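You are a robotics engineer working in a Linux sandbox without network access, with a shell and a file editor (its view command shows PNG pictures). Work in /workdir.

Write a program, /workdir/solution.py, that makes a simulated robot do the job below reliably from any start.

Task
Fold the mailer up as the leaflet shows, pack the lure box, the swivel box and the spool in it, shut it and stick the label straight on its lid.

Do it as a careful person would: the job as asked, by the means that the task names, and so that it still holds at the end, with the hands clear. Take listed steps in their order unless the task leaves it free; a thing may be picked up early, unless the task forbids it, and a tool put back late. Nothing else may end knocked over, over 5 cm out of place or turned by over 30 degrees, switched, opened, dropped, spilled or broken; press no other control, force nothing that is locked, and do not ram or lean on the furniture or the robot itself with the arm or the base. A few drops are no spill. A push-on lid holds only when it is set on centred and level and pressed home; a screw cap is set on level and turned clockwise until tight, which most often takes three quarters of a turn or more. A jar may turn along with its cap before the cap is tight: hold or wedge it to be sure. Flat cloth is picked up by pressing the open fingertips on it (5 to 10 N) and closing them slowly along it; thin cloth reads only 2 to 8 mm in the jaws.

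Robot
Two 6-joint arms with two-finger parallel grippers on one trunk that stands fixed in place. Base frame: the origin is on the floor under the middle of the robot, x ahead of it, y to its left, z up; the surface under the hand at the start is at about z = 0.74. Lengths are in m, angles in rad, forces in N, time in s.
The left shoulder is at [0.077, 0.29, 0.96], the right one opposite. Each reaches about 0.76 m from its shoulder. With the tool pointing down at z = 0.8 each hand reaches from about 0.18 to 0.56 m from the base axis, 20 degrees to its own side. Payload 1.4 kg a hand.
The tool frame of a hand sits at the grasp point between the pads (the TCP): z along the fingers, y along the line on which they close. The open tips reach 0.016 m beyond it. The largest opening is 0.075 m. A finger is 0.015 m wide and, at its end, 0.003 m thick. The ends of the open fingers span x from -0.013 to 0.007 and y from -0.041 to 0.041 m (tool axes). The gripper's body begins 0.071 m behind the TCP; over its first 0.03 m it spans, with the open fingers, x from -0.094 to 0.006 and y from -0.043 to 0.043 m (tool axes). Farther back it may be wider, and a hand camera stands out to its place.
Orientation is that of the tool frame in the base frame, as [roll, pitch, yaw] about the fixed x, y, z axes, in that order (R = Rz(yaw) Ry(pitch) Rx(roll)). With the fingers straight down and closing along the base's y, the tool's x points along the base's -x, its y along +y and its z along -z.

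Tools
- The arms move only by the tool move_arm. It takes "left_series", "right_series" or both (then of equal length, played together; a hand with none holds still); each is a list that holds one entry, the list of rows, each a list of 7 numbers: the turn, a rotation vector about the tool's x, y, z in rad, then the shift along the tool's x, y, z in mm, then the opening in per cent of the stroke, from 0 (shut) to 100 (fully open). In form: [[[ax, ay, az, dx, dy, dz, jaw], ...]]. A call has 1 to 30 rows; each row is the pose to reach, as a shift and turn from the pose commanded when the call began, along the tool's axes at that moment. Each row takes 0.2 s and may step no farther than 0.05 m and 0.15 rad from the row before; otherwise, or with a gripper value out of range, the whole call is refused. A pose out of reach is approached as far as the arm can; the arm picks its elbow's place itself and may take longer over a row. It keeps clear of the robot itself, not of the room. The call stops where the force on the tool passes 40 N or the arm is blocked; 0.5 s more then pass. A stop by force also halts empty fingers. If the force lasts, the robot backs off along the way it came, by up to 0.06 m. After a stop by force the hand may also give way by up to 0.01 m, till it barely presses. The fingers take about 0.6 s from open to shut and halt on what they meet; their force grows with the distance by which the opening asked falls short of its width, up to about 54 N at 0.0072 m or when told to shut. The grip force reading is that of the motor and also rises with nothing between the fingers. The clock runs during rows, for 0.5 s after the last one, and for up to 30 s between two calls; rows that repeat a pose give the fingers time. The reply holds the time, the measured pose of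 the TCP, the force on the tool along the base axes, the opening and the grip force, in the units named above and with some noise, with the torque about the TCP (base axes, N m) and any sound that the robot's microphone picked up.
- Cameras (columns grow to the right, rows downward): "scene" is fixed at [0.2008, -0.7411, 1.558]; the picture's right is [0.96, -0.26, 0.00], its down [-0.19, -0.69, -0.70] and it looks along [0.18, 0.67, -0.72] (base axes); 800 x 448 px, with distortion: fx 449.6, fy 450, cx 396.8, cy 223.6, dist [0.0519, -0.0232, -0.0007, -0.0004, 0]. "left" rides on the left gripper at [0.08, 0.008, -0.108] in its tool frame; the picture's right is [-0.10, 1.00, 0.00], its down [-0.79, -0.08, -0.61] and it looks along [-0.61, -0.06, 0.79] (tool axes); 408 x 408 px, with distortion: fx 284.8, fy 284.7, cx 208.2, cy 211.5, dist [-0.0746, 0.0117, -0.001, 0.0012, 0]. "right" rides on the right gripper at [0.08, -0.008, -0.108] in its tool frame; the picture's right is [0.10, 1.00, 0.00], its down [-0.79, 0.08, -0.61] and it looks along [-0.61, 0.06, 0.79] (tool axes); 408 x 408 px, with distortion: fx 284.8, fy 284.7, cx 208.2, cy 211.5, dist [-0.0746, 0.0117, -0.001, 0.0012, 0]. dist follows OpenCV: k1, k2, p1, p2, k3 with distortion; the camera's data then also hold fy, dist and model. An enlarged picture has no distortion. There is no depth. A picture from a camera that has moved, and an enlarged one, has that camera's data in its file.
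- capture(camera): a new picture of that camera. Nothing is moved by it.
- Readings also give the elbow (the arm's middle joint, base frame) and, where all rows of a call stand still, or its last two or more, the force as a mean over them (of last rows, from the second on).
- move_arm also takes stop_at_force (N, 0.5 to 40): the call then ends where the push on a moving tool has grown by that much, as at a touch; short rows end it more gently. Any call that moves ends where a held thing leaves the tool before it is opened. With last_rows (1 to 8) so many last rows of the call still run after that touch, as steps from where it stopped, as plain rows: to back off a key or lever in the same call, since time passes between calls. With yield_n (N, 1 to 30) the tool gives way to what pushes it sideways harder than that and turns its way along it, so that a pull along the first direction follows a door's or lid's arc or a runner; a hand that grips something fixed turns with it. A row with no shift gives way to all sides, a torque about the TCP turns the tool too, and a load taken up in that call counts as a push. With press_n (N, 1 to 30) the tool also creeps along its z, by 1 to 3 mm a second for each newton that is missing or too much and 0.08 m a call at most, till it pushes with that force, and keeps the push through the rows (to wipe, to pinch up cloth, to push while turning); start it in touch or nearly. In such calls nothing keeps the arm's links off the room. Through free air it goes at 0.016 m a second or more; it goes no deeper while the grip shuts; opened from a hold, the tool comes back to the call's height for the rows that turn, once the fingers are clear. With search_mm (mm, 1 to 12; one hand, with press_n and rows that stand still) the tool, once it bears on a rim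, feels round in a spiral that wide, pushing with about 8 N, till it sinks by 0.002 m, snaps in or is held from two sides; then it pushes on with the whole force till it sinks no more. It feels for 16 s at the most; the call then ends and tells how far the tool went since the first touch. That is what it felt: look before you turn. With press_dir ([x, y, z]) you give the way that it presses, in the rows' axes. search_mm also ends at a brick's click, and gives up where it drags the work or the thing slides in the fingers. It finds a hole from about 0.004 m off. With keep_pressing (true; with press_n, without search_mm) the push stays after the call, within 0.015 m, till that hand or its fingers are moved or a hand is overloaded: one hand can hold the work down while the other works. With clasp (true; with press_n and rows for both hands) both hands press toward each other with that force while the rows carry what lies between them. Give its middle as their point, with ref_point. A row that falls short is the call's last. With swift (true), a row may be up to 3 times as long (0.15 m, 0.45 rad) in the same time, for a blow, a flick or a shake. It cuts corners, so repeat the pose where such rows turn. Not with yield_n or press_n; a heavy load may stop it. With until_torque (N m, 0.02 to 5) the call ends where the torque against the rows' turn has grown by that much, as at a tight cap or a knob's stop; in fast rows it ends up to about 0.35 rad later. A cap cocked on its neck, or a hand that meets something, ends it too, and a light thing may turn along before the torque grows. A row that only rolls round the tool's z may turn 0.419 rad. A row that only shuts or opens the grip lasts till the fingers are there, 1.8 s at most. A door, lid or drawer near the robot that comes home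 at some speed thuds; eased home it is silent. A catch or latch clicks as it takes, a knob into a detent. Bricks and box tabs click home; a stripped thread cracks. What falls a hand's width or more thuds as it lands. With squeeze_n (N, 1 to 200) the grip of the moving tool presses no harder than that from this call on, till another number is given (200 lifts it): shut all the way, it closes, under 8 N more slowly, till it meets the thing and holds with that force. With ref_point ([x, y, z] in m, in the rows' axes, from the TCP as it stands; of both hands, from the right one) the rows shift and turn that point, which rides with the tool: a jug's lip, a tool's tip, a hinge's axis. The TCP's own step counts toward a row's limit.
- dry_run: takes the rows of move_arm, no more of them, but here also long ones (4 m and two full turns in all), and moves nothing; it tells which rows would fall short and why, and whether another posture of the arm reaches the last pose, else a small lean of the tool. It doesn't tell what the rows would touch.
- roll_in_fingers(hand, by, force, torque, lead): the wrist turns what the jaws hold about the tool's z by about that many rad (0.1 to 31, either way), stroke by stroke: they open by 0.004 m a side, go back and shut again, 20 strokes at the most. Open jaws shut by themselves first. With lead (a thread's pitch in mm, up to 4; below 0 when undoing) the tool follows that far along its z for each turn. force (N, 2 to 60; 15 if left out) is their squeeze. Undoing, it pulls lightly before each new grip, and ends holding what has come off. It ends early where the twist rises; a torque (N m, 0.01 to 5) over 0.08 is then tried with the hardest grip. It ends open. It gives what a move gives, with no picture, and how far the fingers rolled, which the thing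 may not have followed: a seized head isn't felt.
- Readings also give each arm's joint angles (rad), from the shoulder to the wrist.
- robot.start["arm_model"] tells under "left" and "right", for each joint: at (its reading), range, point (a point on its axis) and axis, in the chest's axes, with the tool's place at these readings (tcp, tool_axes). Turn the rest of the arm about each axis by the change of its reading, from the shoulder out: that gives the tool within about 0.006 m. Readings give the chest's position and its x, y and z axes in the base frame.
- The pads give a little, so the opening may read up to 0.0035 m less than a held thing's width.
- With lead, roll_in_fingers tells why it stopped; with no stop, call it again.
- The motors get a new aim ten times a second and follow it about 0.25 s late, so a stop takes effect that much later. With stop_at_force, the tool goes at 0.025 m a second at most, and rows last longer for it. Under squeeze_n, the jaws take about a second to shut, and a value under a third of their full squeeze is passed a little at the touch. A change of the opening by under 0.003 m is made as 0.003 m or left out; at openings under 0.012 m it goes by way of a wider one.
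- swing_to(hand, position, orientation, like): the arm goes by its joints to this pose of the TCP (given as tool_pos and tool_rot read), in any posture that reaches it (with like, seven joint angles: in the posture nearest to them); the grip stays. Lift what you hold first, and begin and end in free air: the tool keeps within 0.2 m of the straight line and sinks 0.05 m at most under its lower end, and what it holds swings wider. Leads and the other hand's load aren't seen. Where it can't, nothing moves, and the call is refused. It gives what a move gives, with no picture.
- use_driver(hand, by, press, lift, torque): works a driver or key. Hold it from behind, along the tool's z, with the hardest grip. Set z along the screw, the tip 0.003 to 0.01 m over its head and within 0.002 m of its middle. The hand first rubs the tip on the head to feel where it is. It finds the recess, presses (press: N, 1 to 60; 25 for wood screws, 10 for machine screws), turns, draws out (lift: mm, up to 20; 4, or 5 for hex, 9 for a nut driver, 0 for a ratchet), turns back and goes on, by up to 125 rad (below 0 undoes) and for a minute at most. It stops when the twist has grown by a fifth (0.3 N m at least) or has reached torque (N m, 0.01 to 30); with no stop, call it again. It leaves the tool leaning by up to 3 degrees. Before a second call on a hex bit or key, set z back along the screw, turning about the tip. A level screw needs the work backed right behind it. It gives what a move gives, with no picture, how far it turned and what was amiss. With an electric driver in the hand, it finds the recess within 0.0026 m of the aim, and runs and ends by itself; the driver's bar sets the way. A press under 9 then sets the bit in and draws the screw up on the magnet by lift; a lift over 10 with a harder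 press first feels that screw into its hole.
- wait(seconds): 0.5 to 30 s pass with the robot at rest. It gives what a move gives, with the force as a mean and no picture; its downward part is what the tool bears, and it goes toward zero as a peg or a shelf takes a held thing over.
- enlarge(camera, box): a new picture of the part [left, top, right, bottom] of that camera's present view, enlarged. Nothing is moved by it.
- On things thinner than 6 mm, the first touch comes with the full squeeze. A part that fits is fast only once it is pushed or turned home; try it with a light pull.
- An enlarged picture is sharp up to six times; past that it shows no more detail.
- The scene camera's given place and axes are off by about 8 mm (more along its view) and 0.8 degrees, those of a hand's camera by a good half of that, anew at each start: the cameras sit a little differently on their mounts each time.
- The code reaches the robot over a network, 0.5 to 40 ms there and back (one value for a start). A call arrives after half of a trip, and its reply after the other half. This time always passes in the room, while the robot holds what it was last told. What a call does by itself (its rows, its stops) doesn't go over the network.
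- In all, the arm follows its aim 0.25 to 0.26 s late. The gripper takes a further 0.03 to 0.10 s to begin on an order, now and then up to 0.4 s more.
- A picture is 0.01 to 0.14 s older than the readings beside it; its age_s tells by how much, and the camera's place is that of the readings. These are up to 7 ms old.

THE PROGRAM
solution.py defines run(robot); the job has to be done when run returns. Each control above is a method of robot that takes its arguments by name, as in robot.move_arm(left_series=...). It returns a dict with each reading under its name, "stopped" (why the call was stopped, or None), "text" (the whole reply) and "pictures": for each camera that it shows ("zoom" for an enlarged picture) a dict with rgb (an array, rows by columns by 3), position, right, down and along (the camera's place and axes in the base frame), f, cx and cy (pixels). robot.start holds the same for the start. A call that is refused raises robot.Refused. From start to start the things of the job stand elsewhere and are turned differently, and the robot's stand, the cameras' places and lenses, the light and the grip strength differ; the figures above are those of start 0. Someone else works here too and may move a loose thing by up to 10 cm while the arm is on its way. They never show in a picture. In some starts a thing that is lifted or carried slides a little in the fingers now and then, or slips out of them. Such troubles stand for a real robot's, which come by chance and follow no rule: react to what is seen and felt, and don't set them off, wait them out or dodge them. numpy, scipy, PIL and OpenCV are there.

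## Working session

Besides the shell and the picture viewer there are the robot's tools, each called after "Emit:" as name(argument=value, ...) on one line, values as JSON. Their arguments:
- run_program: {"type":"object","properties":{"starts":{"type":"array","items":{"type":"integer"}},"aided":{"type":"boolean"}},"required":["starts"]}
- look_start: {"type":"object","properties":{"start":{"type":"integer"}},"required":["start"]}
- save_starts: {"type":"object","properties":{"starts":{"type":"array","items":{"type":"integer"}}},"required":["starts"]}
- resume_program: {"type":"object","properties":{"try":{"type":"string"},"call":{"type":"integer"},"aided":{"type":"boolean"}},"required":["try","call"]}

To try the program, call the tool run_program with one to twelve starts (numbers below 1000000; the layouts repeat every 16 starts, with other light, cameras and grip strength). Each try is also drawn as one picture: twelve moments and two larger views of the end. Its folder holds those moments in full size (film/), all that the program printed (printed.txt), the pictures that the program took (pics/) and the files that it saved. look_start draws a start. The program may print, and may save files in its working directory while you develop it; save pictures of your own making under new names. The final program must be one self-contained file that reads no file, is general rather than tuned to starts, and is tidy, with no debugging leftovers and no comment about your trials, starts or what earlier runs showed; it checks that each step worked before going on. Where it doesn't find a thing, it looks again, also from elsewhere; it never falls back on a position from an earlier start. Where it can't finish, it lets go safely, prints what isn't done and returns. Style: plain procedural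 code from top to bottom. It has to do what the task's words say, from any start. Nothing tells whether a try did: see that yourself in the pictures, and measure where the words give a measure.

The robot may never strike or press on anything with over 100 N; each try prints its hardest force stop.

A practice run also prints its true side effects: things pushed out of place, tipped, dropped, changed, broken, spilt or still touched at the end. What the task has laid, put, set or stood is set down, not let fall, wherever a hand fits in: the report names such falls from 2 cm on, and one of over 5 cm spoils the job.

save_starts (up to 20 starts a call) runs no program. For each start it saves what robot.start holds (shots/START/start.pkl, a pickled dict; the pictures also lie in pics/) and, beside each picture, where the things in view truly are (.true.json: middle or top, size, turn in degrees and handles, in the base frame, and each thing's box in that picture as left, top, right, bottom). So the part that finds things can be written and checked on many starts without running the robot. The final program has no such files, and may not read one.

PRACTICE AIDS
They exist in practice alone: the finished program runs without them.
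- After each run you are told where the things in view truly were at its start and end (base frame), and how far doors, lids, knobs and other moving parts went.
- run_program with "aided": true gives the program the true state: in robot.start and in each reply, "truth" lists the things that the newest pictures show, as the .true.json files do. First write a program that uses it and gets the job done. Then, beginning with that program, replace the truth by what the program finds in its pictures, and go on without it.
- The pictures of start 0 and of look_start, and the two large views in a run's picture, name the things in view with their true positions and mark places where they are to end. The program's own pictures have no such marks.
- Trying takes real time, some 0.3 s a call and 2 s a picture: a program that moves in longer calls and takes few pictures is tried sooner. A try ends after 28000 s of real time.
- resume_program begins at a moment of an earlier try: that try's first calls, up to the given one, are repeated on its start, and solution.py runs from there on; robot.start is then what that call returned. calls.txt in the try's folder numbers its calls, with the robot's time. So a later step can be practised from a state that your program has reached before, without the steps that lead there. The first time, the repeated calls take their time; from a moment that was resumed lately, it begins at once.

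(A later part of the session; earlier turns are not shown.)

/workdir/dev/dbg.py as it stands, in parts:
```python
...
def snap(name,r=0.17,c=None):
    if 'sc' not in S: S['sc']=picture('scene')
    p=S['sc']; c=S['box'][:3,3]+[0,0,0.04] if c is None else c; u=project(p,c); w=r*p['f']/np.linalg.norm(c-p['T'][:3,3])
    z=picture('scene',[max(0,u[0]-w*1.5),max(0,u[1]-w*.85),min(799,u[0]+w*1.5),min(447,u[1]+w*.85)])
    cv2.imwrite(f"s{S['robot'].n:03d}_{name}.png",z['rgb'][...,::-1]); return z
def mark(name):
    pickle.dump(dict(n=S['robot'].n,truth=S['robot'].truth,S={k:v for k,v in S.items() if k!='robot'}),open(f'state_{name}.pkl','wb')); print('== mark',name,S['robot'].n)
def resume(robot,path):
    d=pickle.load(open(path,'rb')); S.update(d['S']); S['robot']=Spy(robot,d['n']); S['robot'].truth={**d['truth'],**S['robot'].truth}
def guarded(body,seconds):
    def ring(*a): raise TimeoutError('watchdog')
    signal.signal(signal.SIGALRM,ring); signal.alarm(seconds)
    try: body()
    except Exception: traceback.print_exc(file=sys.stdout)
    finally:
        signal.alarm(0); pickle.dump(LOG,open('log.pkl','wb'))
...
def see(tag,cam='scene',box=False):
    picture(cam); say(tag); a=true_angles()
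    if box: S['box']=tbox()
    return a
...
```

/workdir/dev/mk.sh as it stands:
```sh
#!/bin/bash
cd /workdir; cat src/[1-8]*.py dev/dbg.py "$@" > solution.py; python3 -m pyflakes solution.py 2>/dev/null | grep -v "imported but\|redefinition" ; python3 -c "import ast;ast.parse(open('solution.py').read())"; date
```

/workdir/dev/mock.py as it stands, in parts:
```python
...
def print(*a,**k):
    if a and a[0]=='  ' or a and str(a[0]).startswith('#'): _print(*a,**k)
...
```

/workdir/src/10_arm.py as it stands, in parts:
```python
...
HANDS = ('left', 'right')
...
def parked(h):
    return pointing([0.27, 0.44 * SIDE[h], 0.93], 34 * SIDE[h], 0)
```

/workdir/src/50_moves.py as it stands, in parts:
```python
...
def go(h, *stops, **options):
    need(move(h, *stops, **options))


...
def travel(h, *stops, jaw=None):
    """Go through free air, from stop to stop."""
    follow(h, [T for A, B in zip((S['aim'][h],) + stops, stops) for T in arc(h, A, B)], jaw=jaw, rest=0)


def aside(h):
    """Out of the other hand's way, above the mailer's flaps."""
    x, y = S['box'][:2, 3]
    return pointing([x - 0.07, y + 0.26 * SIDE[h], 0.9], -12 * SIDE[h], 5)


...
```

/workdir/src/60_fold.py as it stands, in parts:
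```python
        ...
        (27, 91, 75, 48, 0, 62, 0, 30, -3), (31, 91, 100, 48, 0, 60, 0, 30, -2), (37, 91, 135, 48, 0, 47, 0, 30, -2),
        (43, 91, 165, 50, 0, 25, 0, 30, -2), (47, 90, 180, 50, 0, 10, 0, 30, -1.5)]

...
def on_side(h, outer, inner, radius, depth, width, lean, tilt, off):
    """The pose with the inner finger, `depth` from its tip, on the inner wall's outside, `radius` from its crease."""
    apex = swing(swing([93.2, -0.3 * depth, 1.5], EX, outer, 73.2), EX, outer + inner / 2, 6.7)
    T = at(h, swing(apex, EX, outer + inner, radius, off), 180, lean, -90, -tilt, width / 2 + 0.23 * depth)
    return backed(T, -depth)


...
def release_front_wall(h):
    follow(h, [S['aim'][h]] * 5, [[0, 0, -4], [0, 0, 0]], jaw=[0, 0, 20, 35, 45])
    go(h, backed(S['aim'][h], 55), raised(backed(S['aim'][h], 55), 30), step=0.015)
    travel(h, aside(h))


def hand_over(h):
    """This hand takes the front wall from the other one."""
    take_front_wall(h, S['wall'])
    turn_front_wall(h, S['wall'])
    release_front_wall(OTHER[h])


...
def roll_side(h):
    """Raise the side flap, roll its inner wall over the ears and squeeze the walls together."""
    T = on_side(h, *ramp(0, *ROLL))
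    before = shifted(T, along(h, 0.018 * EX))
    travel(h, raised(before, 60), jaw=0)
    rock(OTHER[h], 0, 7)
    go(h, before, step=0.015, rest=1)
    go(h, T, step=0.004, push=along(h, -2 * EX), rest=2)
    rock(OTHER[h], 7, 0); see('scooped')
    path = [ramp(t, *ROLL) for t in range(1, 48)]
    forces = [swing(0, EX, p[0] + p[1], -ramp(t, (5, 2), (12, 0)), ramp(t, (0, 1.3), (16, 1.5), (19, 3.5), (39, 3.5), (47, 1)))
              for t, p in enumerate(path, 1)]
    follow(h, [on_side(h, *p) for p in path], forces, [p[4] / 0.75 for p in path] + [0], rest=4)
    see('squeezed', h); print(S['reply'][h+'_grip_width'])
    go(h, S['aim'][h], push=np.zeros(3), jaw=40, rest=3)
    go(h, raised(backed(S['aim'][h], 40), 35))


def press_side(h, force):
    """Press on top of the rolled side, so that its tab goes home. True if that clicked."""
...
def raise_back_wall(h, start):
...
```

```bash
cd /workdir; python3 - <<'E'
p='src/60_fold.py'; s=open(p).read()
s=s.replace("(43, 91, 165, 50, 0, 25, 0, 30, -2), (47, 90, 180, 50, 0, 10, 0, 30, -1.5)]","(43, 91, 165, 50, 0, 27, 0, 30, -2), (45, 90, 173, 50, 0, 21, 0, 30, -1.5)]")
s=s.replace("for t in range(1, 48)]","for t in range(1, 46)]").replace("(39, 3.5), (47, 1)))","(39, 3.5), (45, 1)))")
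s=s.replace("[p[4] / 0.75 for p in path] + [0], rest=4)\n","[p[4] / 0.75 for p in path], rest=0)\n    go(h, on_side(h, 90, 180, 50, 0, 9.7, 0, 30, -1.5), jaw=0, push=np.zeros(3), rest=4)\n")
open(p,'w').write(s)
E
cat > dev/e25.py <<'E'
def run(robot):
    def body():
        resume(robot,'/workdir/runs/043_start0/state_E2.pkl')
        roll_side('left'); print(press_side('left',8)); see('left',box=True); mark('R1')
        hand_over('left'); see('handed',box=True); mark('H2')
        roll_side('right'); B=see('right',box=True)['back']; mark('R2')
        raise_back_wall('right',B); see('up',box=True); mark('U')
        travel('right',aside('right')); print(press_side('right',17)); travel('right',aside('right')); release_front_wall('left'); see('free',box=True); print(press_side('left',17))
        for h in HANDS: travel(h,parked(h))
        see('done',box=True); snap('done'); mark('F')
    guarded(body,1200)
E
dev/mk.sh dev/e25.py
```

```text
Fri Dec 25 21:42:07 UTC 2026
```

Emit:
resume_program(try="043_start0", call=124, aided=true)

```text
start 0: the program ran to its end; ended at 358 s after 71 calls; force stops 0; side effects: none; picture: runs/044_start0/film.png
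truly, at the start (base frame, m): mailer middle [0.403, -0.021, 0.741], turned -100.0 degrees; lure box middle [0.64, 0.154, 0.748], turned 14.0 degrees; mailer inside top [0.407, -0.022, 0.743], turned -100.0 degrees; swivel box middle [0.357, 0.381, 0.748], turned -87.0 degrees; spool middle [0.608, 0.283, 0.748], turned -90.0 degrees; label middle [0.443, -0.424, 0.815], turned -69.0 degrees; mailer left front ear middle [0.34, 0.102, 0.741], turned to -0.0 degrees (shut 90.0, open 0.0); mailer right front ear middle [0.303, -0.116, 0.741], turned to -0.0 degrees (shut 90.0, open 0.0); mailer front wall middle [0.32, -0.007, 0.741], turned to -0.0 degrees (shut 90.0, open 0.0); mailer left outer wall middle [0.425, 0.107, 0.741], turned to -0.0 degrees (shut 90.0, open 0.0); mailer left wall top middle [0.432, 0.147, 0.741], turned to 0.0 degrees (shut 90.0, open 0.0); mailer left inner wall middle [0.438, 0.185, 0.741], turned to 0.0 degrees (shut 90.0, open 0.0); mailer right outer wall middle [0.381, -0.149, 0.741], turned to -0.0 degrees (shut 90.0, open 0.0); mailer right wall top middle [0.374, -0.188, 0.741], turned to 0.0 degrees (shut 90.0, open 0.0); mailer right inner wall middle [0.368, -0.227, 0.741], turned to 0.0 degrees (shut 90.0, open 0.0); mailer left back ear middle [0.503, 0.074, 0.741], turned to 0.0 degrees (shut 90.0, open 0.0)
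truly, at the end (base frame, m): mailer middle [0.415, 0.019, 0.765], turned -93.0 degrees; lure box middle [0.645, 0.169, 0.748], turned -1.0 degrees; swivel box middle [0.357, 0.381, 0.748], turned -87.0 degrees; spool middle [0.608, 0.283, 0.748], turned -90.0 degrees; label middle [0.443, -0.424, 0.815], turned -69.0 degrees; label feeder middle [0.49, -0.406, 0.777], turned -69.0 degrees; mailer left wall top middle [0.447, 0.167, 0.809], turned to 47.6 degrees (shut 90.0, open 0.0); mailer left inner wall middle [0.456, 0.136, 0.827], turned to 61.5 degrees (shut 90.0, open 0.0); mailer left outer wall middle [0.432, 0.139, 0.785], turned to 40.1 degrees (shut 90.0, open 0.0); mailer left front ear middle [0.413, 0.11, 0.808], turned to 87.8 degrees (shut 90.0, open 0.0); mailer right wall top middle [0.447, -0.073, 0.828], turned to 94.8 degrees (shut 90.0, open 0.0); mailer right outer wall middle [0.429, -0.076, 0.797], turned to 89.6 degrees (shut 90.0, open 0.0); mailer left back ear middle [0.493, 0.115, 0.764], turned to 62.5 degrees (shut 90.0, open 0.0)
truly, parts that move: mailer left front ear turns from 90 (shut) to 0 (open) degrees: -0 at the start, -0 to 164.9 on the way, 87.8 at the end; mailer right front ear turns from 90 (shut) to 0 (open) degrees: -0 at the start, -0 to 167 on the way, 89.4 at the end; mailer front wall turns from 90 (shut) to 0 (open) degrees: -0 at the start, -0.4 to 90.8 on the way, 90.4 at the end; mailer left outer wall turns from 90 (shut) to 0 (open) degrees: -0 at the start, -0 to 90 on the way, 40.1 at the end; mailer left wall top turns from 90 (shut) to 0 (open) degrees: 0 at the start, 0 to 90.8 on the way, 47.6 at the end; mailer left inner wall turns from 90 (shut) to 0 (open) degrees: 0 at the start, 0 to 110.8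 on the way, 61.5 at the end; mailer right outer wall turns from 90 (shut) to 0 (open) degrees: -0 at the start, -0 to 89.9 on the way, 89.6 at the end; mailer right wall top turns from 90 (shut) to 0 (open) degrees: 0 at the start, 0 to 95 on the way, 94.8 at the end
[130] scooped: M(441,2,741,y-89,t0) F=90 B=28 lfe=90 lbe=63 lO=9 lT=6 lI=5 rfe=91 rbe=66
[134] squeezed: M(441,3,741,y-89,t0) F=90 B=28 lfe=89 lbe=89 lO=90 lT=69 lI=111 rfe=91 rbe=66
0.0085
[140] pressed: M(441,3,741,y-89,t0) F=90 B=28 lfe=88 lbe=63 lO=48 lT=52 lI=67 rfe=91 rbe=66
False
[143] left: M(441,3,741,y-89,t0) F=90 B=28 lfe=88 lbe=63 lO=48 lT=48 lI=62 rfe=91 rbe=66
== mark R1 143
[152] handed: M(441,3,741,y-89,t0) F=90 B=28 lfe=88 lbe=63 lO=42 lT=48 lI=62 rfe=91 rbe=66
== mark H2 152
[158] scooped: M(445,11,741,y-89,t0) F=89 B=28 lfe=88 lbe=63 lO=42 lT=48 lI=62 rfe~=91 rbe~=66 rO=9 rT=6 rI=6
[162] squeezed: M(446,10,742,y-88,t0) F=89 B~=28 lfe=88 lbe~=63 lO=42 lT=48 lI=62 rfe=89 rbe=89 rO=90 rT=72 rI=108
0.0086
[165] right: M(446,10,741,y-88,t0) F=89 B=28 lfe=88 lbe=63 lO=42 lT=48 lI=62 rfe=89 rbe=89 rO=90 rT=75 rI=104
== mark R2 165
[169] back top: M(444,9,743,y-89,t2) F=91 B=85 Lid=10 Tuck=-4 lfe=88 lbe=71 lO=26 lT=48 lI=62 rfe~=89 rbe~=89 rO~=90 rT=76 rI~=104
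[ 6.8 23.7  6. ]
[172] up: M(444,8,741,y-89,t0) F=89 B=37 Lid~=3 lfe=88 lbe=63 lO=39 lT=48 lI=62 rfe=89 rbe~=89 rO~=90 rT~=77 rI=103
== mark U 172
  ! 176 None ['heard: click']
[177] pressed: M(444,8,741,y-89,t0) F=89 B~=37 Lid~=3 lfe=88 lbe~=63 lO=39 lT=48 lI=62 rfe=89 rbe=89 rO=90 rT=95 rI=84
True
[184] free: M(406,24,770,y-88,t36) F=89 B~=36 Lid~=3 lfe=88 lbe=63 lO=40 lT=48 lI=62 rfe=89 rbe~=89 rO=90 rT=95 rI=85
[188] pressed: M(414,21,765,y-93,t29) F=90 B=36 Lid~=3 lfe=88 lbe=62 lO=40 lT~=48 lI~=62 lW=2 rfe=89 rbe~=89 rO=90 rT=95 rI=85
False
[193] done: M(415,19,765,y-93,t29) F~=90 B~=36 lfe=88 lbe=62 lO=40 lT=48 lI=62 lW~=2 rfe=89 rbe~=89 rO=90 rT=95 rI=85
== mark F 195
```

```bash
cd /workdir && ls && wc -l src/*.py dev/*.py && cat src/60_fold.py
```

```text
dev
pics
runs
shots
solution.py
src
start0
v
   271 src/10_arm.py
    92 src/20_cam.py
   142 src/30_blank.py
    21 src/40_model.py
   107 src/50_moves.py
   183 src/60_fold.py
    45 dev/base0.py
    96 dev/chk.py
    84 dev/dbg.py
    20 dev/e1.py
    27 dev/e10.py
    21 dev/e11.py
    27 dev/e12.py
    18 dev/e13.py
    39 dev/e14.py
    31 dev/e15.py
    30 dev/e16.py
    31 dev/e17.py
    33 dev/e18.py
    18 dev/e19.py
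    30 dev/e2.py
     6 dev/e20.py
    18 dev/e21.py
    11 dev/e22.py
     9 dev/e23.py
    13 dev/e24.py
    11 dev/e25.py
    26 dev/e3.py
    49 dev/e4.py
    22 dev/e5.py
    20 dev/e6.py
    22 dev/e7.py
    18 dev/e8.py
    19 dev/e9.py
    12 dev/fit2.py
    34 dev/fit3.py
    12 dev/fit4.py
    25 dev/fit5.py
     6 dev/fit6.py
    19 dev/fit7.py
    15 dev/fitarm.py
    29 dev/kin.py
    14 dev/lg.py
    35 dev/mock.py
    14 dev/mont.py
   190 dev/old_60_fold.py
    15 dev/opt1.py
    13 dev/top16.py
    27 dev/vis0.py
    41 dev/w1.py
  2111 total


# ---------------------------------------------------------------- folding the mailer up

PINCH_X, PINCH_TILT, PINCH_PRESS = 45, 33, 13
# Rolling a side over: on_side's figures from row to row.
ROLL = [(0, 13, 5, 73, 26, 0, 14, 15, 0), (4, 32, 12, 73, 26, 0, 16, 18, 0), (9, 60, 13, 73, 26, 0, 16, 26, 0),
        (12, 75, 14, 50, 0, 0, 12, 30, -4), (16, 91, 15, 50, 0, 0, 8, 33, -4), (22, 91, 45, 48, 0, 62, 0, 33, -4),
        (27, 91, 75, 48, 0, 62, 0, 30, -3), (31, 91, 100, 48, 0, 60, 0, 30, -2), (37, 91, 135, 48, 0, 47, 0, 30, -2),
        (43, 91, 165, 50, 0, 27, 0, 30, -2), (45, 90, 173, 50, 0, 21, 0, 30, -1.5)]


def lead(slope):
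    """The angle at which a hand takes the front wall when that slopes by this angle."""
    return slope + ramp(slope, (30, 18), (55, 0))


def fork(h, slope, floor, radius, off, opening):
    """The pose with the outer fingertip `off` mm from the front wall, which slopes by one angle, the floor by the other."""
    foot = swing([PINCH_X, 47.5, 1.5], -EY, floor, 95)
    return at(h, swing(foot, -EY, slope, radius, off), 90, 90 - lead(slope), 90, PINCH_TILT, 0.375 * opening)


def wall_pinch(h, angle):
    """The pose at which the hand that has taken the front wall holds it at this angle."""
    T = at(h, swing([PINCH_X, -47.5, 1.5], -EY, angle, 41), 90, 90 - angle, 90, PINCH_TILT)
    return S['held'][h] @ inv(S['box']) @ T


def under_lid(h, angle):
    """The pose with the shut fingers behind the tuck flap, the back wall and lid being at this angle."""
    yaw, dip, roll, radius, reach = ramp(angle, (15, 30, 36, 0, 190, 16), (40, 18, 25, 0, 190, 16), (60, 3, 15, 0, 190, 16),
                                         (75, -8, 8, 0, 190, 20), (90, -15, 0, 8, 190, 24), (110, -16, -10, 25, 186, 28))
    yaw, dip, s = np.radians(yaw), np.radians(dip), -SIDE[h]
    z = mirror(h, [-np.cos(dip) * np.cos(yaw), np.cos(dip) * np.sin(yaw), -np.sin(dip)])
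    x = s * unit(np.cross(UP, z))
    tip = mirror(h, [77.4, 47.5 + radius, 0]) + reach * z
    tip[2] = min(tip[2], 0) - 4 if dip > 0 else -5
    return S['box'] @ panel('back', {'back': angle}) @ frame(tip / 1000, np.c_[x, np.cross(z, x), z] @ turn(2, s * np.radians(roll)))


def behind_back_ear(h, angle, wall, off=0):
    heading, lean, gap = ramp(angle, (0, 171, 50, -9), (40, 168, 48, -6), (80, 160, 42, -4), (125, 150, 32, -3))
    wall += 11 * np.cos(np.radians(angle))
    rise, inward = swing(0, EY, wall, 1), swing(0, EY, wall, 0, 1)
    return at(h, swing(np.array([89.8, 47.5, 1.5]) + 24 * rise, EX, angle, 31, gap + off, inward), heading, lean, -90)


def before_front_ear(h, angle, wall, off=-5):
    rise, inward = swing(0, -EY, wall, 1), swing(0, -EY, wall, 0, 1)
    return at(h, swing(np.array([89.8, -47.5, 1.5]) + 45 * rise, EX, angle, 30, off, inward), 90, 90 - wall, 90, 38)


def on_side(h, outer, inner, radius, depth, width, lean, tilt, off):
    """The pose with the inner finger, `depth` from its tip, on the inner wall's outside, `radius` from its crease."""
    apex = swing(swing([93.2, -0.3 * depth, 1.5], EX, outer, 73.2), EX, outer + inner / 2, 6.7)
    T = at(h, swing(apex, EX, outer + inner, radius, off), 180, lean, -90, -tilt, width / 2 + 0.23 * depth)
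    return backed(T, -depth)


def tip_up_front():
    """Bend the flat blank at the back wall's foot, so that the front wall stays up in the air."""
    holder = at('right', [42, 102, 2], 178, 45)
    travel('right', raised(holder, 40), jaw=0)
    hold('right', holder)

    def pose(angle, beyond=0):
        return at('left', swing([34, 47.5, 0], -EY, angle, 168 + beyond), 90, 10, 90, finger=37.5)

    for attempt in range(3):
        carried = peel('left', pose, -EY, 168, 80, 1.9, 6, 100)
        see('V')
        follow('left', [pose(a) for a in range(74, 30, -5)] + [shifted(pose(32, 18), along('left', [0.02, 0, 0.02]))], [0, 0, 0])
        if carried:
            break


def take_front_wall(h, slope, floor=0):
    """Fork the front wall's edge and shut the fingers on it."""
    below, opening = (-22, 80) if floor else (-20, 55)
    ready = fork(h, slope, floor, 94, below - 2, opening)
    travel(h, raised(ready, 45), jaw=opening)
    go(h, ready, step=0.012, rest=1)
    go(h, fork(h, slope, floor, 41, below, opening), step=0.012, rest=1)
    openings = [j for j in (65, 50, 35, 22, 0, 0, 0, 0) if j < opening]
    follow(h, [fork(h, slope, floor, 41, ramp(j, (0, -1), (35, -14), (opening, below)), j) for j in openings], jaw=openings)
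    need(S['reply'][h + '_grip_width'] > 0.0008, 'the fingers missed the front wall')
    S['wall'], S['held'][h] = lead(slope), S['box']


def turn_front_wall(h, angle):
    angles = np.linspace(S['wall'], angle, int(abs(angle - S['wall']) / 4) + 3)[1:]
    follow(h, [wall_pinch(h, t) for t in angles], [0, 0, -PINCH_PRESS])
    S['wall'] = angle


def release_front_wall(h):
    follow(h, [S['aim'][h]] * 5, [[0, 0, -4], [0, 0, 0]], jaw=[0, 0, 20, 35, 45])
    go(h, backed(S['aim'][h], 55), raised(backed(S['aim'][h], 55), 30), step=0.015)
    travel(h, aside(h))


def hand_over(h):
    """This hand takes the front wall from the other one."""
    take_front_wall(h, S['wall'])
    turn_front_wall(h, S['wall'])
    release_front_wall(OTHER[h])


def fold_back_ear(h, wall):
    T = at(h, [122, 47.5 + 22 / np.tan(np.radians(wall)), 6], 171, 50, -90)
    before = shifted(T, along(h, 0.034 * EX))
    travel(h, raised(before, 50) @ frame([0, 0, -0.02]), jaw=0)
    go(h, before, step=0.015, rest=1)
    go(h, T, step=0.008)
    angles = np.arange(0, 126, 7)
    inward = swing(0, EY, wall, 0, 1)
    follow(h, [behind_back_ear(h, e, wall) for e in angles], [swing(0, EX, e, 0, ramp(e, (0, 0.5), (20, 3.4)), inward) for e in angles])
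    see('back ear top', h)
    follow(h, [behind_back_ear(h, e, wall, -5) for e in range(114, 50, -12)], [0, 0, 0])
    go(h, backed(S['aim'][h], 60))


def fold_front_ear(h, wall):
    T = before_front_ear(h, 0, wall, -16)
    travel(h, raised(backed(S['aim'][h], 30), 30), backed(T, 70), jaw=0)
    go(h, T, step=0.012)
    angles = np.arange(0, 176, 8)
    inward = swing(0, -EY, wall, 0, 1)
    follow(h, [before_front_ear(h, e, wall) for e in angles], [swing(0, EX, e, 0, ramp(e, (0, 0.5), (20, 3.7)), inward) for e in angles])
    see('front ear top', h)
    follow(h, [before_front_ear(h, e, wall, -10) for e in range(165, 70, -12)], [0, 0, 0])
    go(h, raised(backed(S['aim'][h], 40), 40))


def rock(h, start, end):
    """Tip the mailer, held by its front wall, so that the flap on its far side comes off the table."""
    pivot = S['held'][h] @ frame(mirror(h, [0.0932, 0, 0]))
    held = inv(pivot) @ wall_pinch(h, S['wall'])
    follow(h, [pivot @ frame(R=turn(1, -SIDE[h] * np.radians(a))) @ held for a in np.linspace(start, end, 6)[1:]],
           [0, 0, -1 if end else -PINCH_PRESS], rest=2)


def roll_side(h):
    """Raise the side flap, roll its inner wall over the ears and squeeze the walls together."""
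    T = on_side(h, *ramp(0, *ROLL))
    before = shifted(T, along(h, 0.018 * EX))
    travel(h, raised(before, 60), jaw=0)
    rock(OTHER[h], 0, 7)
    go(h, before, step=0.015, rest=1)
    go(h, T, step=0.004, push=along(h, -2 * EX), rest=2)
    rock(OTHER[h], 7, 0); see('scooped')
    path = [ramp(t, *ROLL) for t in range(1, 46)]
    forces = [swing(0, EX, p[0] + p[1], -ramp(t, (5, 2), (12, 0)), ramp(t, (0, 1.3), (16, 1.5), (19, 3.5), (39, 3.5), (45, 1)))
              for t, p in enumerate(path, 1)]
    follow(h, [on_side(h, *p) for p in path], forces, [p[4] / 0.75 for p in path], rest=0)
    go(h, on_side(h, 90, 180, 50, 0, 9.7, 0, 30, -1.5), jaw=0, push=np.zeros(3), rest=4)
    see('squeezed', h); print(S['reply'][h+'_grip_width'])
    go(h, S['aim'][h], push=np.zeros(3), jaw=40, rest=3)
    go(h, raised(backed(S['aim'][h], 40), 35))


def press_side(h, force):
    """Press on top of the rolled side, so that its tab goes home. True if that clicked."""
    T = at(h, [89.8, 0, 77], 180, 10, -90, -20)
    travel(h, raised(T, 25), jaw=0)
    go(h, raised(T, 8), T, step=0.005)
    go(h, T, push=-force * UP, rest=2)
    clicked = 'click' in S['reply']['text']
    see('pressed', h)
    let_go(h)
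    return clicked


def raise_back_wall(h, start):
    T = under_lid(h, start - 3)
    travel(h, raised(backed(T, 70), 60), jaw=0)
    go(h, backed(T, 35), T, step=0.012)
    angles = np.arange(start, 103, 4)
    follow(h, [under_lid(h, t) for t in angles], [swing(0, EY, t, 0, ramp(t, (start, 0), (80, 1.7))) for t in angles])
    see('back top'); print(miss(h))
    follow(h, [under_lid(h, t) for t in np.arange(98, 75, -5)], [0, 0, 0])
    go(h, backed(S['aim'][h], 50))
```

```bash
cd /workdir && cat src/10_arm.py
```

```text
import numpy as np
import cv2
from scipy.optimize import least_squares
from scipy.spatial.transform import Rotation as Rot

TABLE = 0.74
HANDS = ('left', 'right')
SIDE = {'left': 1, 'right': -1}
OTHER = {'left': 'right', 'right': 'left'}
UP = np.array([0, 0, 1.0])

S = {}      # what the program knows so far: readings, calibration, places


class Failed(Exception):
    """A step did not work and cannot be put right."""


# ---------------------------------------------------------------- poses

def unit(v):
    return np.asarray(v, float) / np.linalg.norm(v)


def turn(axis, angle):
    """Rotation matrix about x, y or z (0, 1, 2); angle in rad."""
    c, s = np.cos(angle), np.sin(angle)
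    i, j = (axis + 1) % 3, (axis + 2) % 3
    R = np.eye(3)
    R[i, i], R[i, j], R[j, i], R[j, j] = c, -s, s, c
    return R


def frame(p=(0, 0, 0), R=np.eye(3)):
    T = np.eye(4)
    T[:3, :3], T[:3, 3] = R, p
    return T


def small(v):
    """The pose of a rotation vector followed by a shift."""
    return frame(v[3:6], cv2.Rodrigues(np.array(v[:3], float))[0])


def flat(x, y, yaw, z=TABLE):
    return frame([x, y, z], turn(2, yaw))


def inv(T):
    return frame(-T[:3, :3].T @ T[:3, 3], T[:3, :3].T)


def put(T, X):
    return np.asarray(X) @ T[:3, :3].T + T[:3, 3]


def shifted(T, d):
    return frame(T[:3, 3] + d, T[:3, :3])


def rotvec(R):
    return Rot.from_matrix(R[:3, :3]).as_rotvec()


def yaw_of(T):
    return np.arctan2(T[1, 0], T[0, 0])


def wrap(a, period=2 * np.pi):
    return (a + period / 2) % period - period / 2


# ---------------------------------------------------------------- arms
# A hand's pose is that of its fingertips' middle, with the tool's axes.

TO_TIP = frame([0, 0, 0.016])
WRIST_TO_TIP = np.array([0.044, 0, 0.1823])
TOOL_AT_ZERO = np.array([[0, 0, 1.0], [0, 1, 0], [-1, 0, 0]])
LIMITS = np.array([[-2.5, 2.5], [-1.536, 2.059], [0.45, 3.054], [-1.536, 1.536], [0.035, 3.107], [-2.059, 2.059]])
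PLAY = np.radians(0.1)
STIFFNESS = np.array([80, 80, 80, 12, 12, 12.0])     # N m per rad
# The corners of the open gripper and of its camera.
HULL = np.array([[x, s * y, z] for s in (-1, 1) for x, y, z in [
    (0.006, 0.041, 0), (-0.006, 0.041, 0), (0.008, 0.06, -0.086), (-0.097, 0.06, -0.076),
    (-0.1, 0.045, -0.126), (0.1, 0.025, -0.116), (0.1, 0.025, -0.146)]])


def forward(h, q):
    s = SIDE[h]
    R = turn(2, -s * q[0])
    p = np.array([0.06, 0.3 * s, 0.96]) + R @ [0.02, 0, 0]
    for angle, link in ((q[1], [0, 0, 0.264]), (q[2] - np.pi / 2, [0.245, 0, 0.06]), (q[3], [0.074, 0, 0])):
        R = R @ turn(1, angle)
        p = p + R @ link
    R = R @ turn(2, s * (q[4] - np.pi / 2)) @ turn(0, -s * q[5]) @ TOOL_AT_ZERO
    return frame(p + R @ WRIST_TO_TIP, R)


def joints_for(h, T):
    """The joint angles for a pose; beyond its reach the elbow comes out stretched."""
    s = SIDE[h]
    w = T[:3, 3] - T[:3, :3] @ WRIST_TO_TIP - [0.06, 0.3 * s, 0.96]
    swing = np.arctan2(w[1], w[0])
    M = turn(2, -swing) @ T[:3, :3] @ TOOL_AT_ZERO.T
    pitch = wrap(np.arctan2(-M[2, 0], M[0, 0]) - np.pi / 2) + np.pi / 2
    x, z = np.hypot(w[0], w[1]) - 0.02 - 0.074 * np.cos(pitch), w[2] + 0.074 * np.sin(pitch)
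    upper, fore = 0.264, np.hypot(0.245, 0.06)
    bend = np.arccos(np.clip((x * x + z * z - upper ** 2 - fore ** 2) / (2 * upper * fore), -1, 1))
    shoulder = np.arctan2(x, z) - np.arctan2(fore * np.sin(bend), upper + fore * np.cos(bend))
    elbow = bend + np.arctan2(0.06, 0.245)
    return np.array([-s * swing, shoulder, elbow, pitch - shoulder - elbow + np.pi / 2,
                     np.pi / 2 + s * np.arcsin(np.clip(M[1, 0], -1, 1)), -s * np.arctan2(-M[1, 2], M[1, 1])])


def room(h, T):
    """How far (rad) the tightest joint is from its end at this pose."""
    q = joints_for(h, T) - S['offset'][h]
    return min((q - LIMITS[:, 0]).min(), (LIMITS[:, 1] - q).min())


def read_pose(h):
    r = S['reply']
    return frame(r[h + '_tool_pos'], Rot.from_euler('xyz', r[h + '_tool_rot']).as_matrix()) @ TO_TIP


def hand(h):
    """Where the hand truly is, by its calibrated readings."""
    return forward(h, joints_for(h, read_pose(h)) + S['offset'][h] - PLAY * S['way'][h])


def note(reply):
    for h in HANDS:
        moved = np.delete(np.array(reply[h + '_joint angles']) - S['reply'][h + '_joint angles'], 2)
        S['way'][h] = np.clip(S['way'][h] + moved / 0.004, -1, 1)
    S['reply'] = reply


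def trailing(q, sense):
    """How far the joints' friction holds them behind their orders when they turn in these senses."""
    pitch = q[1] + q[2] + q[3] - np.pi / 2
    load = 8.85 * np.sin(q[1]) + 4.82 + 0.87 * np.cos(pitch)
    friction = [0.41, 0.38 + 0.1 * load, 0.89, 0.63 + 0.66 * abs(np.cos(pitch) * np.sin(q[4])),
                0.72 + 0.455 * abs(np.sin(pitch) * np.cos(q[4])), 0.65]
    return np.radians(sense * friction - [0, 0.02 * load, 0.12, 0.08, 0.06, 0])


def sag(h, q, force):
    """How far the joints give when the fingertips push with this force."""
    tip = forward(h, q)[:3, 3]
    return np.array([(forward(h, q + 1e-4 * e)[:3, 3] - tip) @ force for e in np.eye(6)]) / 1e-4 / STIFFNESS


def orders_for(h, poses, push):
    """The joint orders that take the hand through the poses. The push is one to end with, or one for each pose."""
    if push.ndim == 1:
        push = np.linspace(S['push'][h], push, len(poses) + 1)[1:]
    orders, last, give = [], joints_for(h, S['aim'][h]), sag(h, joints_for(h, S['aim'][h]), S['push'][h])
    for k, T in enumerate(poses):
        q, force = joints_for(h, T), push[min(k, len(push) - 1)]
        before, give = give, sag(h, q, force) if force.any() else np.zeros(6)
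        S['sense'][h] = np.clip(S['sense'][h] + (q - last + give - before) / 0.002, -1, 1)
        orders.append(q - S['offset'][h] + trailing(q, S['sense'][h]) + give + S['trim'][h])
        last = q
    S['aim'][h], S['push'][h] = poses[-1], push[-1]
    return orders


def rows_needed(h, a, b):
    poses = [forward(h, a + (b - a) * k / 4) @ inv(TO_TIP) for k in range(5)]
    steps = [inv(A) @ B for A, B in zip(poses, poses[1:])]
    return int(4 * max(max(np.linalg.norm(D[:3, 3]) / 0.04, np.linalg.norm(rotvec(D)) / 0.135) for D in steps)) + 1


def play(paths, jaw=None, push=None, **options):
    """Run the hands through their lists of poses, a pose a row. False if that was cut short.
    A hand's opening (per cent) and push are one for all poses or one for each."""
    count = max(len(p) for p in paths.values())
    jaws = {h: (np.ravel((jaw or {}).get(h, S['jaw'][h])).tolist()) for h in paths}
    S['jaw'].update({h: j[-1] for h, j in jaws.items()})
    orders = {h: [S['order'][h]] + orders_for(h, (list(p) + [p[-1]] * count)[:count],
                                              np.array((push or {}).get(h, S['push'][h]), float))
              for h, p in paths.items()}
    rows = []
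    for k in range(count):
        n = max(rows_needed(h, *q[k:k + 2]) for h, q in orders.items())
        rows += [{h: (q[k] + (q[k + 1] - q[k]) * i / n, jaws[h][min(k, len(jaws[h]) - 1)]) for h, q in orders.items()}
                 for i in range(1, n + 1)]
    for first in range(0, len(rows), 30):
        series = {}
        for h in paths:
            start = TO_TIP @ inv(forward(h, S['order'][h]))
            steps = [(start @ forward(h, row[h][0]) @ inv(TO_TIP), row[h][1]) for row in rows[first:first + 30]]
            series[h + '_series'] = [[[*map(float, rotvec(D)), *map(float, 1000 * D[:3, 3]), float(opening)]
                                      for D, opening in steps]]
            S['order'][h] = rows[first:first + 30][-1][h][0]
        note(S['robot'].move_arm(**series, **options))
        if S['reply']['stopped'] or 'out of reach' in S['reply']['text']:
            for h in paths:
                sync(h)
            return False
    return True


def sync(h):
    """Make the hand's order, and our record of it, the place where it is."""
    T = read_pose(h) @ inv(TO_TIP)
    try:
        note(S['robot'].swing_to(hand=h, position=T[:3, 3].tolist(),
                                 orientation=Rot.from_matrix(T[:3, :3]).as_euler('xyz').tolist()))
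    except S['robot'].Refused:
        pass
    S['order'][h], S['aim'][h] = joints_for(h, T @ TO_TIP), hand(h)
    S['sense'][h], S['trim'][h], S['push'][h] = np.zeros(6), np.zeros(6), np.zeros(3)


def line(A, B, step=0.02, swing=0.09):
    """Poses on the straight way from A (left out) to B."""
    v, d = rotvec(inv(A) @ B), B[:3, 3] - A[:3, 3]
    n = int(max(1, np.ceil(np.linalg.norm(d) / step), np.ceil(np.linalg.norm(v) / swing)))
    return [frame(A[:3, 3] + d * k / n, A[:3, :3] @ cv2.Rodrigues(v * k / n)[0]) for k in range(1, n + 1)]


def lines(A, stops, step=0.02, swing=0.09):
    return [T for a, b in zip([A] + list(stops), stops) for T in line(a, b, step, swing)]


def arc(h, A, B):
    """Poses on the way from A (left out) to B along which the joints turn evenly."""
    a, b = joints_for(h, A), joints_for(h, B)
    coarse = [forward(h, a + (b - a) * k / 8) for k in range(9)]
    n = 8 * max(max(np.linalg.norm(P[:3, 3] - Q[:3, 3]) / 0.024, np.linalg.norm(rotvec(inv(P) @ Q)) / 0.11)
                for P, Q in zip(coarse, coarse[1:]))
    n = int(max(n, np.abs(b - a).max() / 0.11)) + 1
    return [forward(h, a + (b - a) * k / n) for k in range(1, n + 1)]


def move(h, *stops, step=0.02, jaw=None, push=None, rest=0, **options):
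    """Move one hand in straight lines through the stops."""
    path = lines(S['aim'][h], stops, step)
    return play({h: path + path[-1:] * rest}, None if jaw is None else {h: jaw},
                None if push is None else {h: push}, **options)


def grip(h, jaw, **options):
    """Set the opening (per cent) and return the width that is reached."""
    play({h: [S['aim'][h]] * 5}, {h: jaw}, **options)
    return S['reply'][h + '_grip_width']


def begin(robot):
    S.update(robot=robot, reply=robot.start)
    for key in ('offset', 'way', 'sense', 'trim'):
        S[key] = {h: np.zeros(6) for h in HANDS}
    S['push'] = {h: np.zeros(3) for h in HANDS}
    S['aim'] = {h: read_pose(h) for h in HANDS}
    S['order'] = {h: joints_for(h, read_pose(h)) for h in HANDS}
    S['jaw'] = {h: 100 for h in HANDS}
    S['mount'] = {h: MOUNT[h] for h in HANDS}
    S['scene'] = np.eye(4)


def pointing(p, heading, lean, roll=0):
    """A hand at p, leaning its fingers by `lean` degrees from straight down toward `heading`.
    At roll 0 the fingers' straight edges and the camera are on the side it leans away from."""
    heading, lean, roll = np.radians([heading, lean, roll])
    return frame(p, turn(2, heading) @ turn(1, -lean) @ turn(2, roll) @ np.diag([-1.0, 1, -1]))


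def parked(h):
    return pointing([0.27, 0.44 * SIDE[h], 0.93], 34 * SIDE[h], 0)
```

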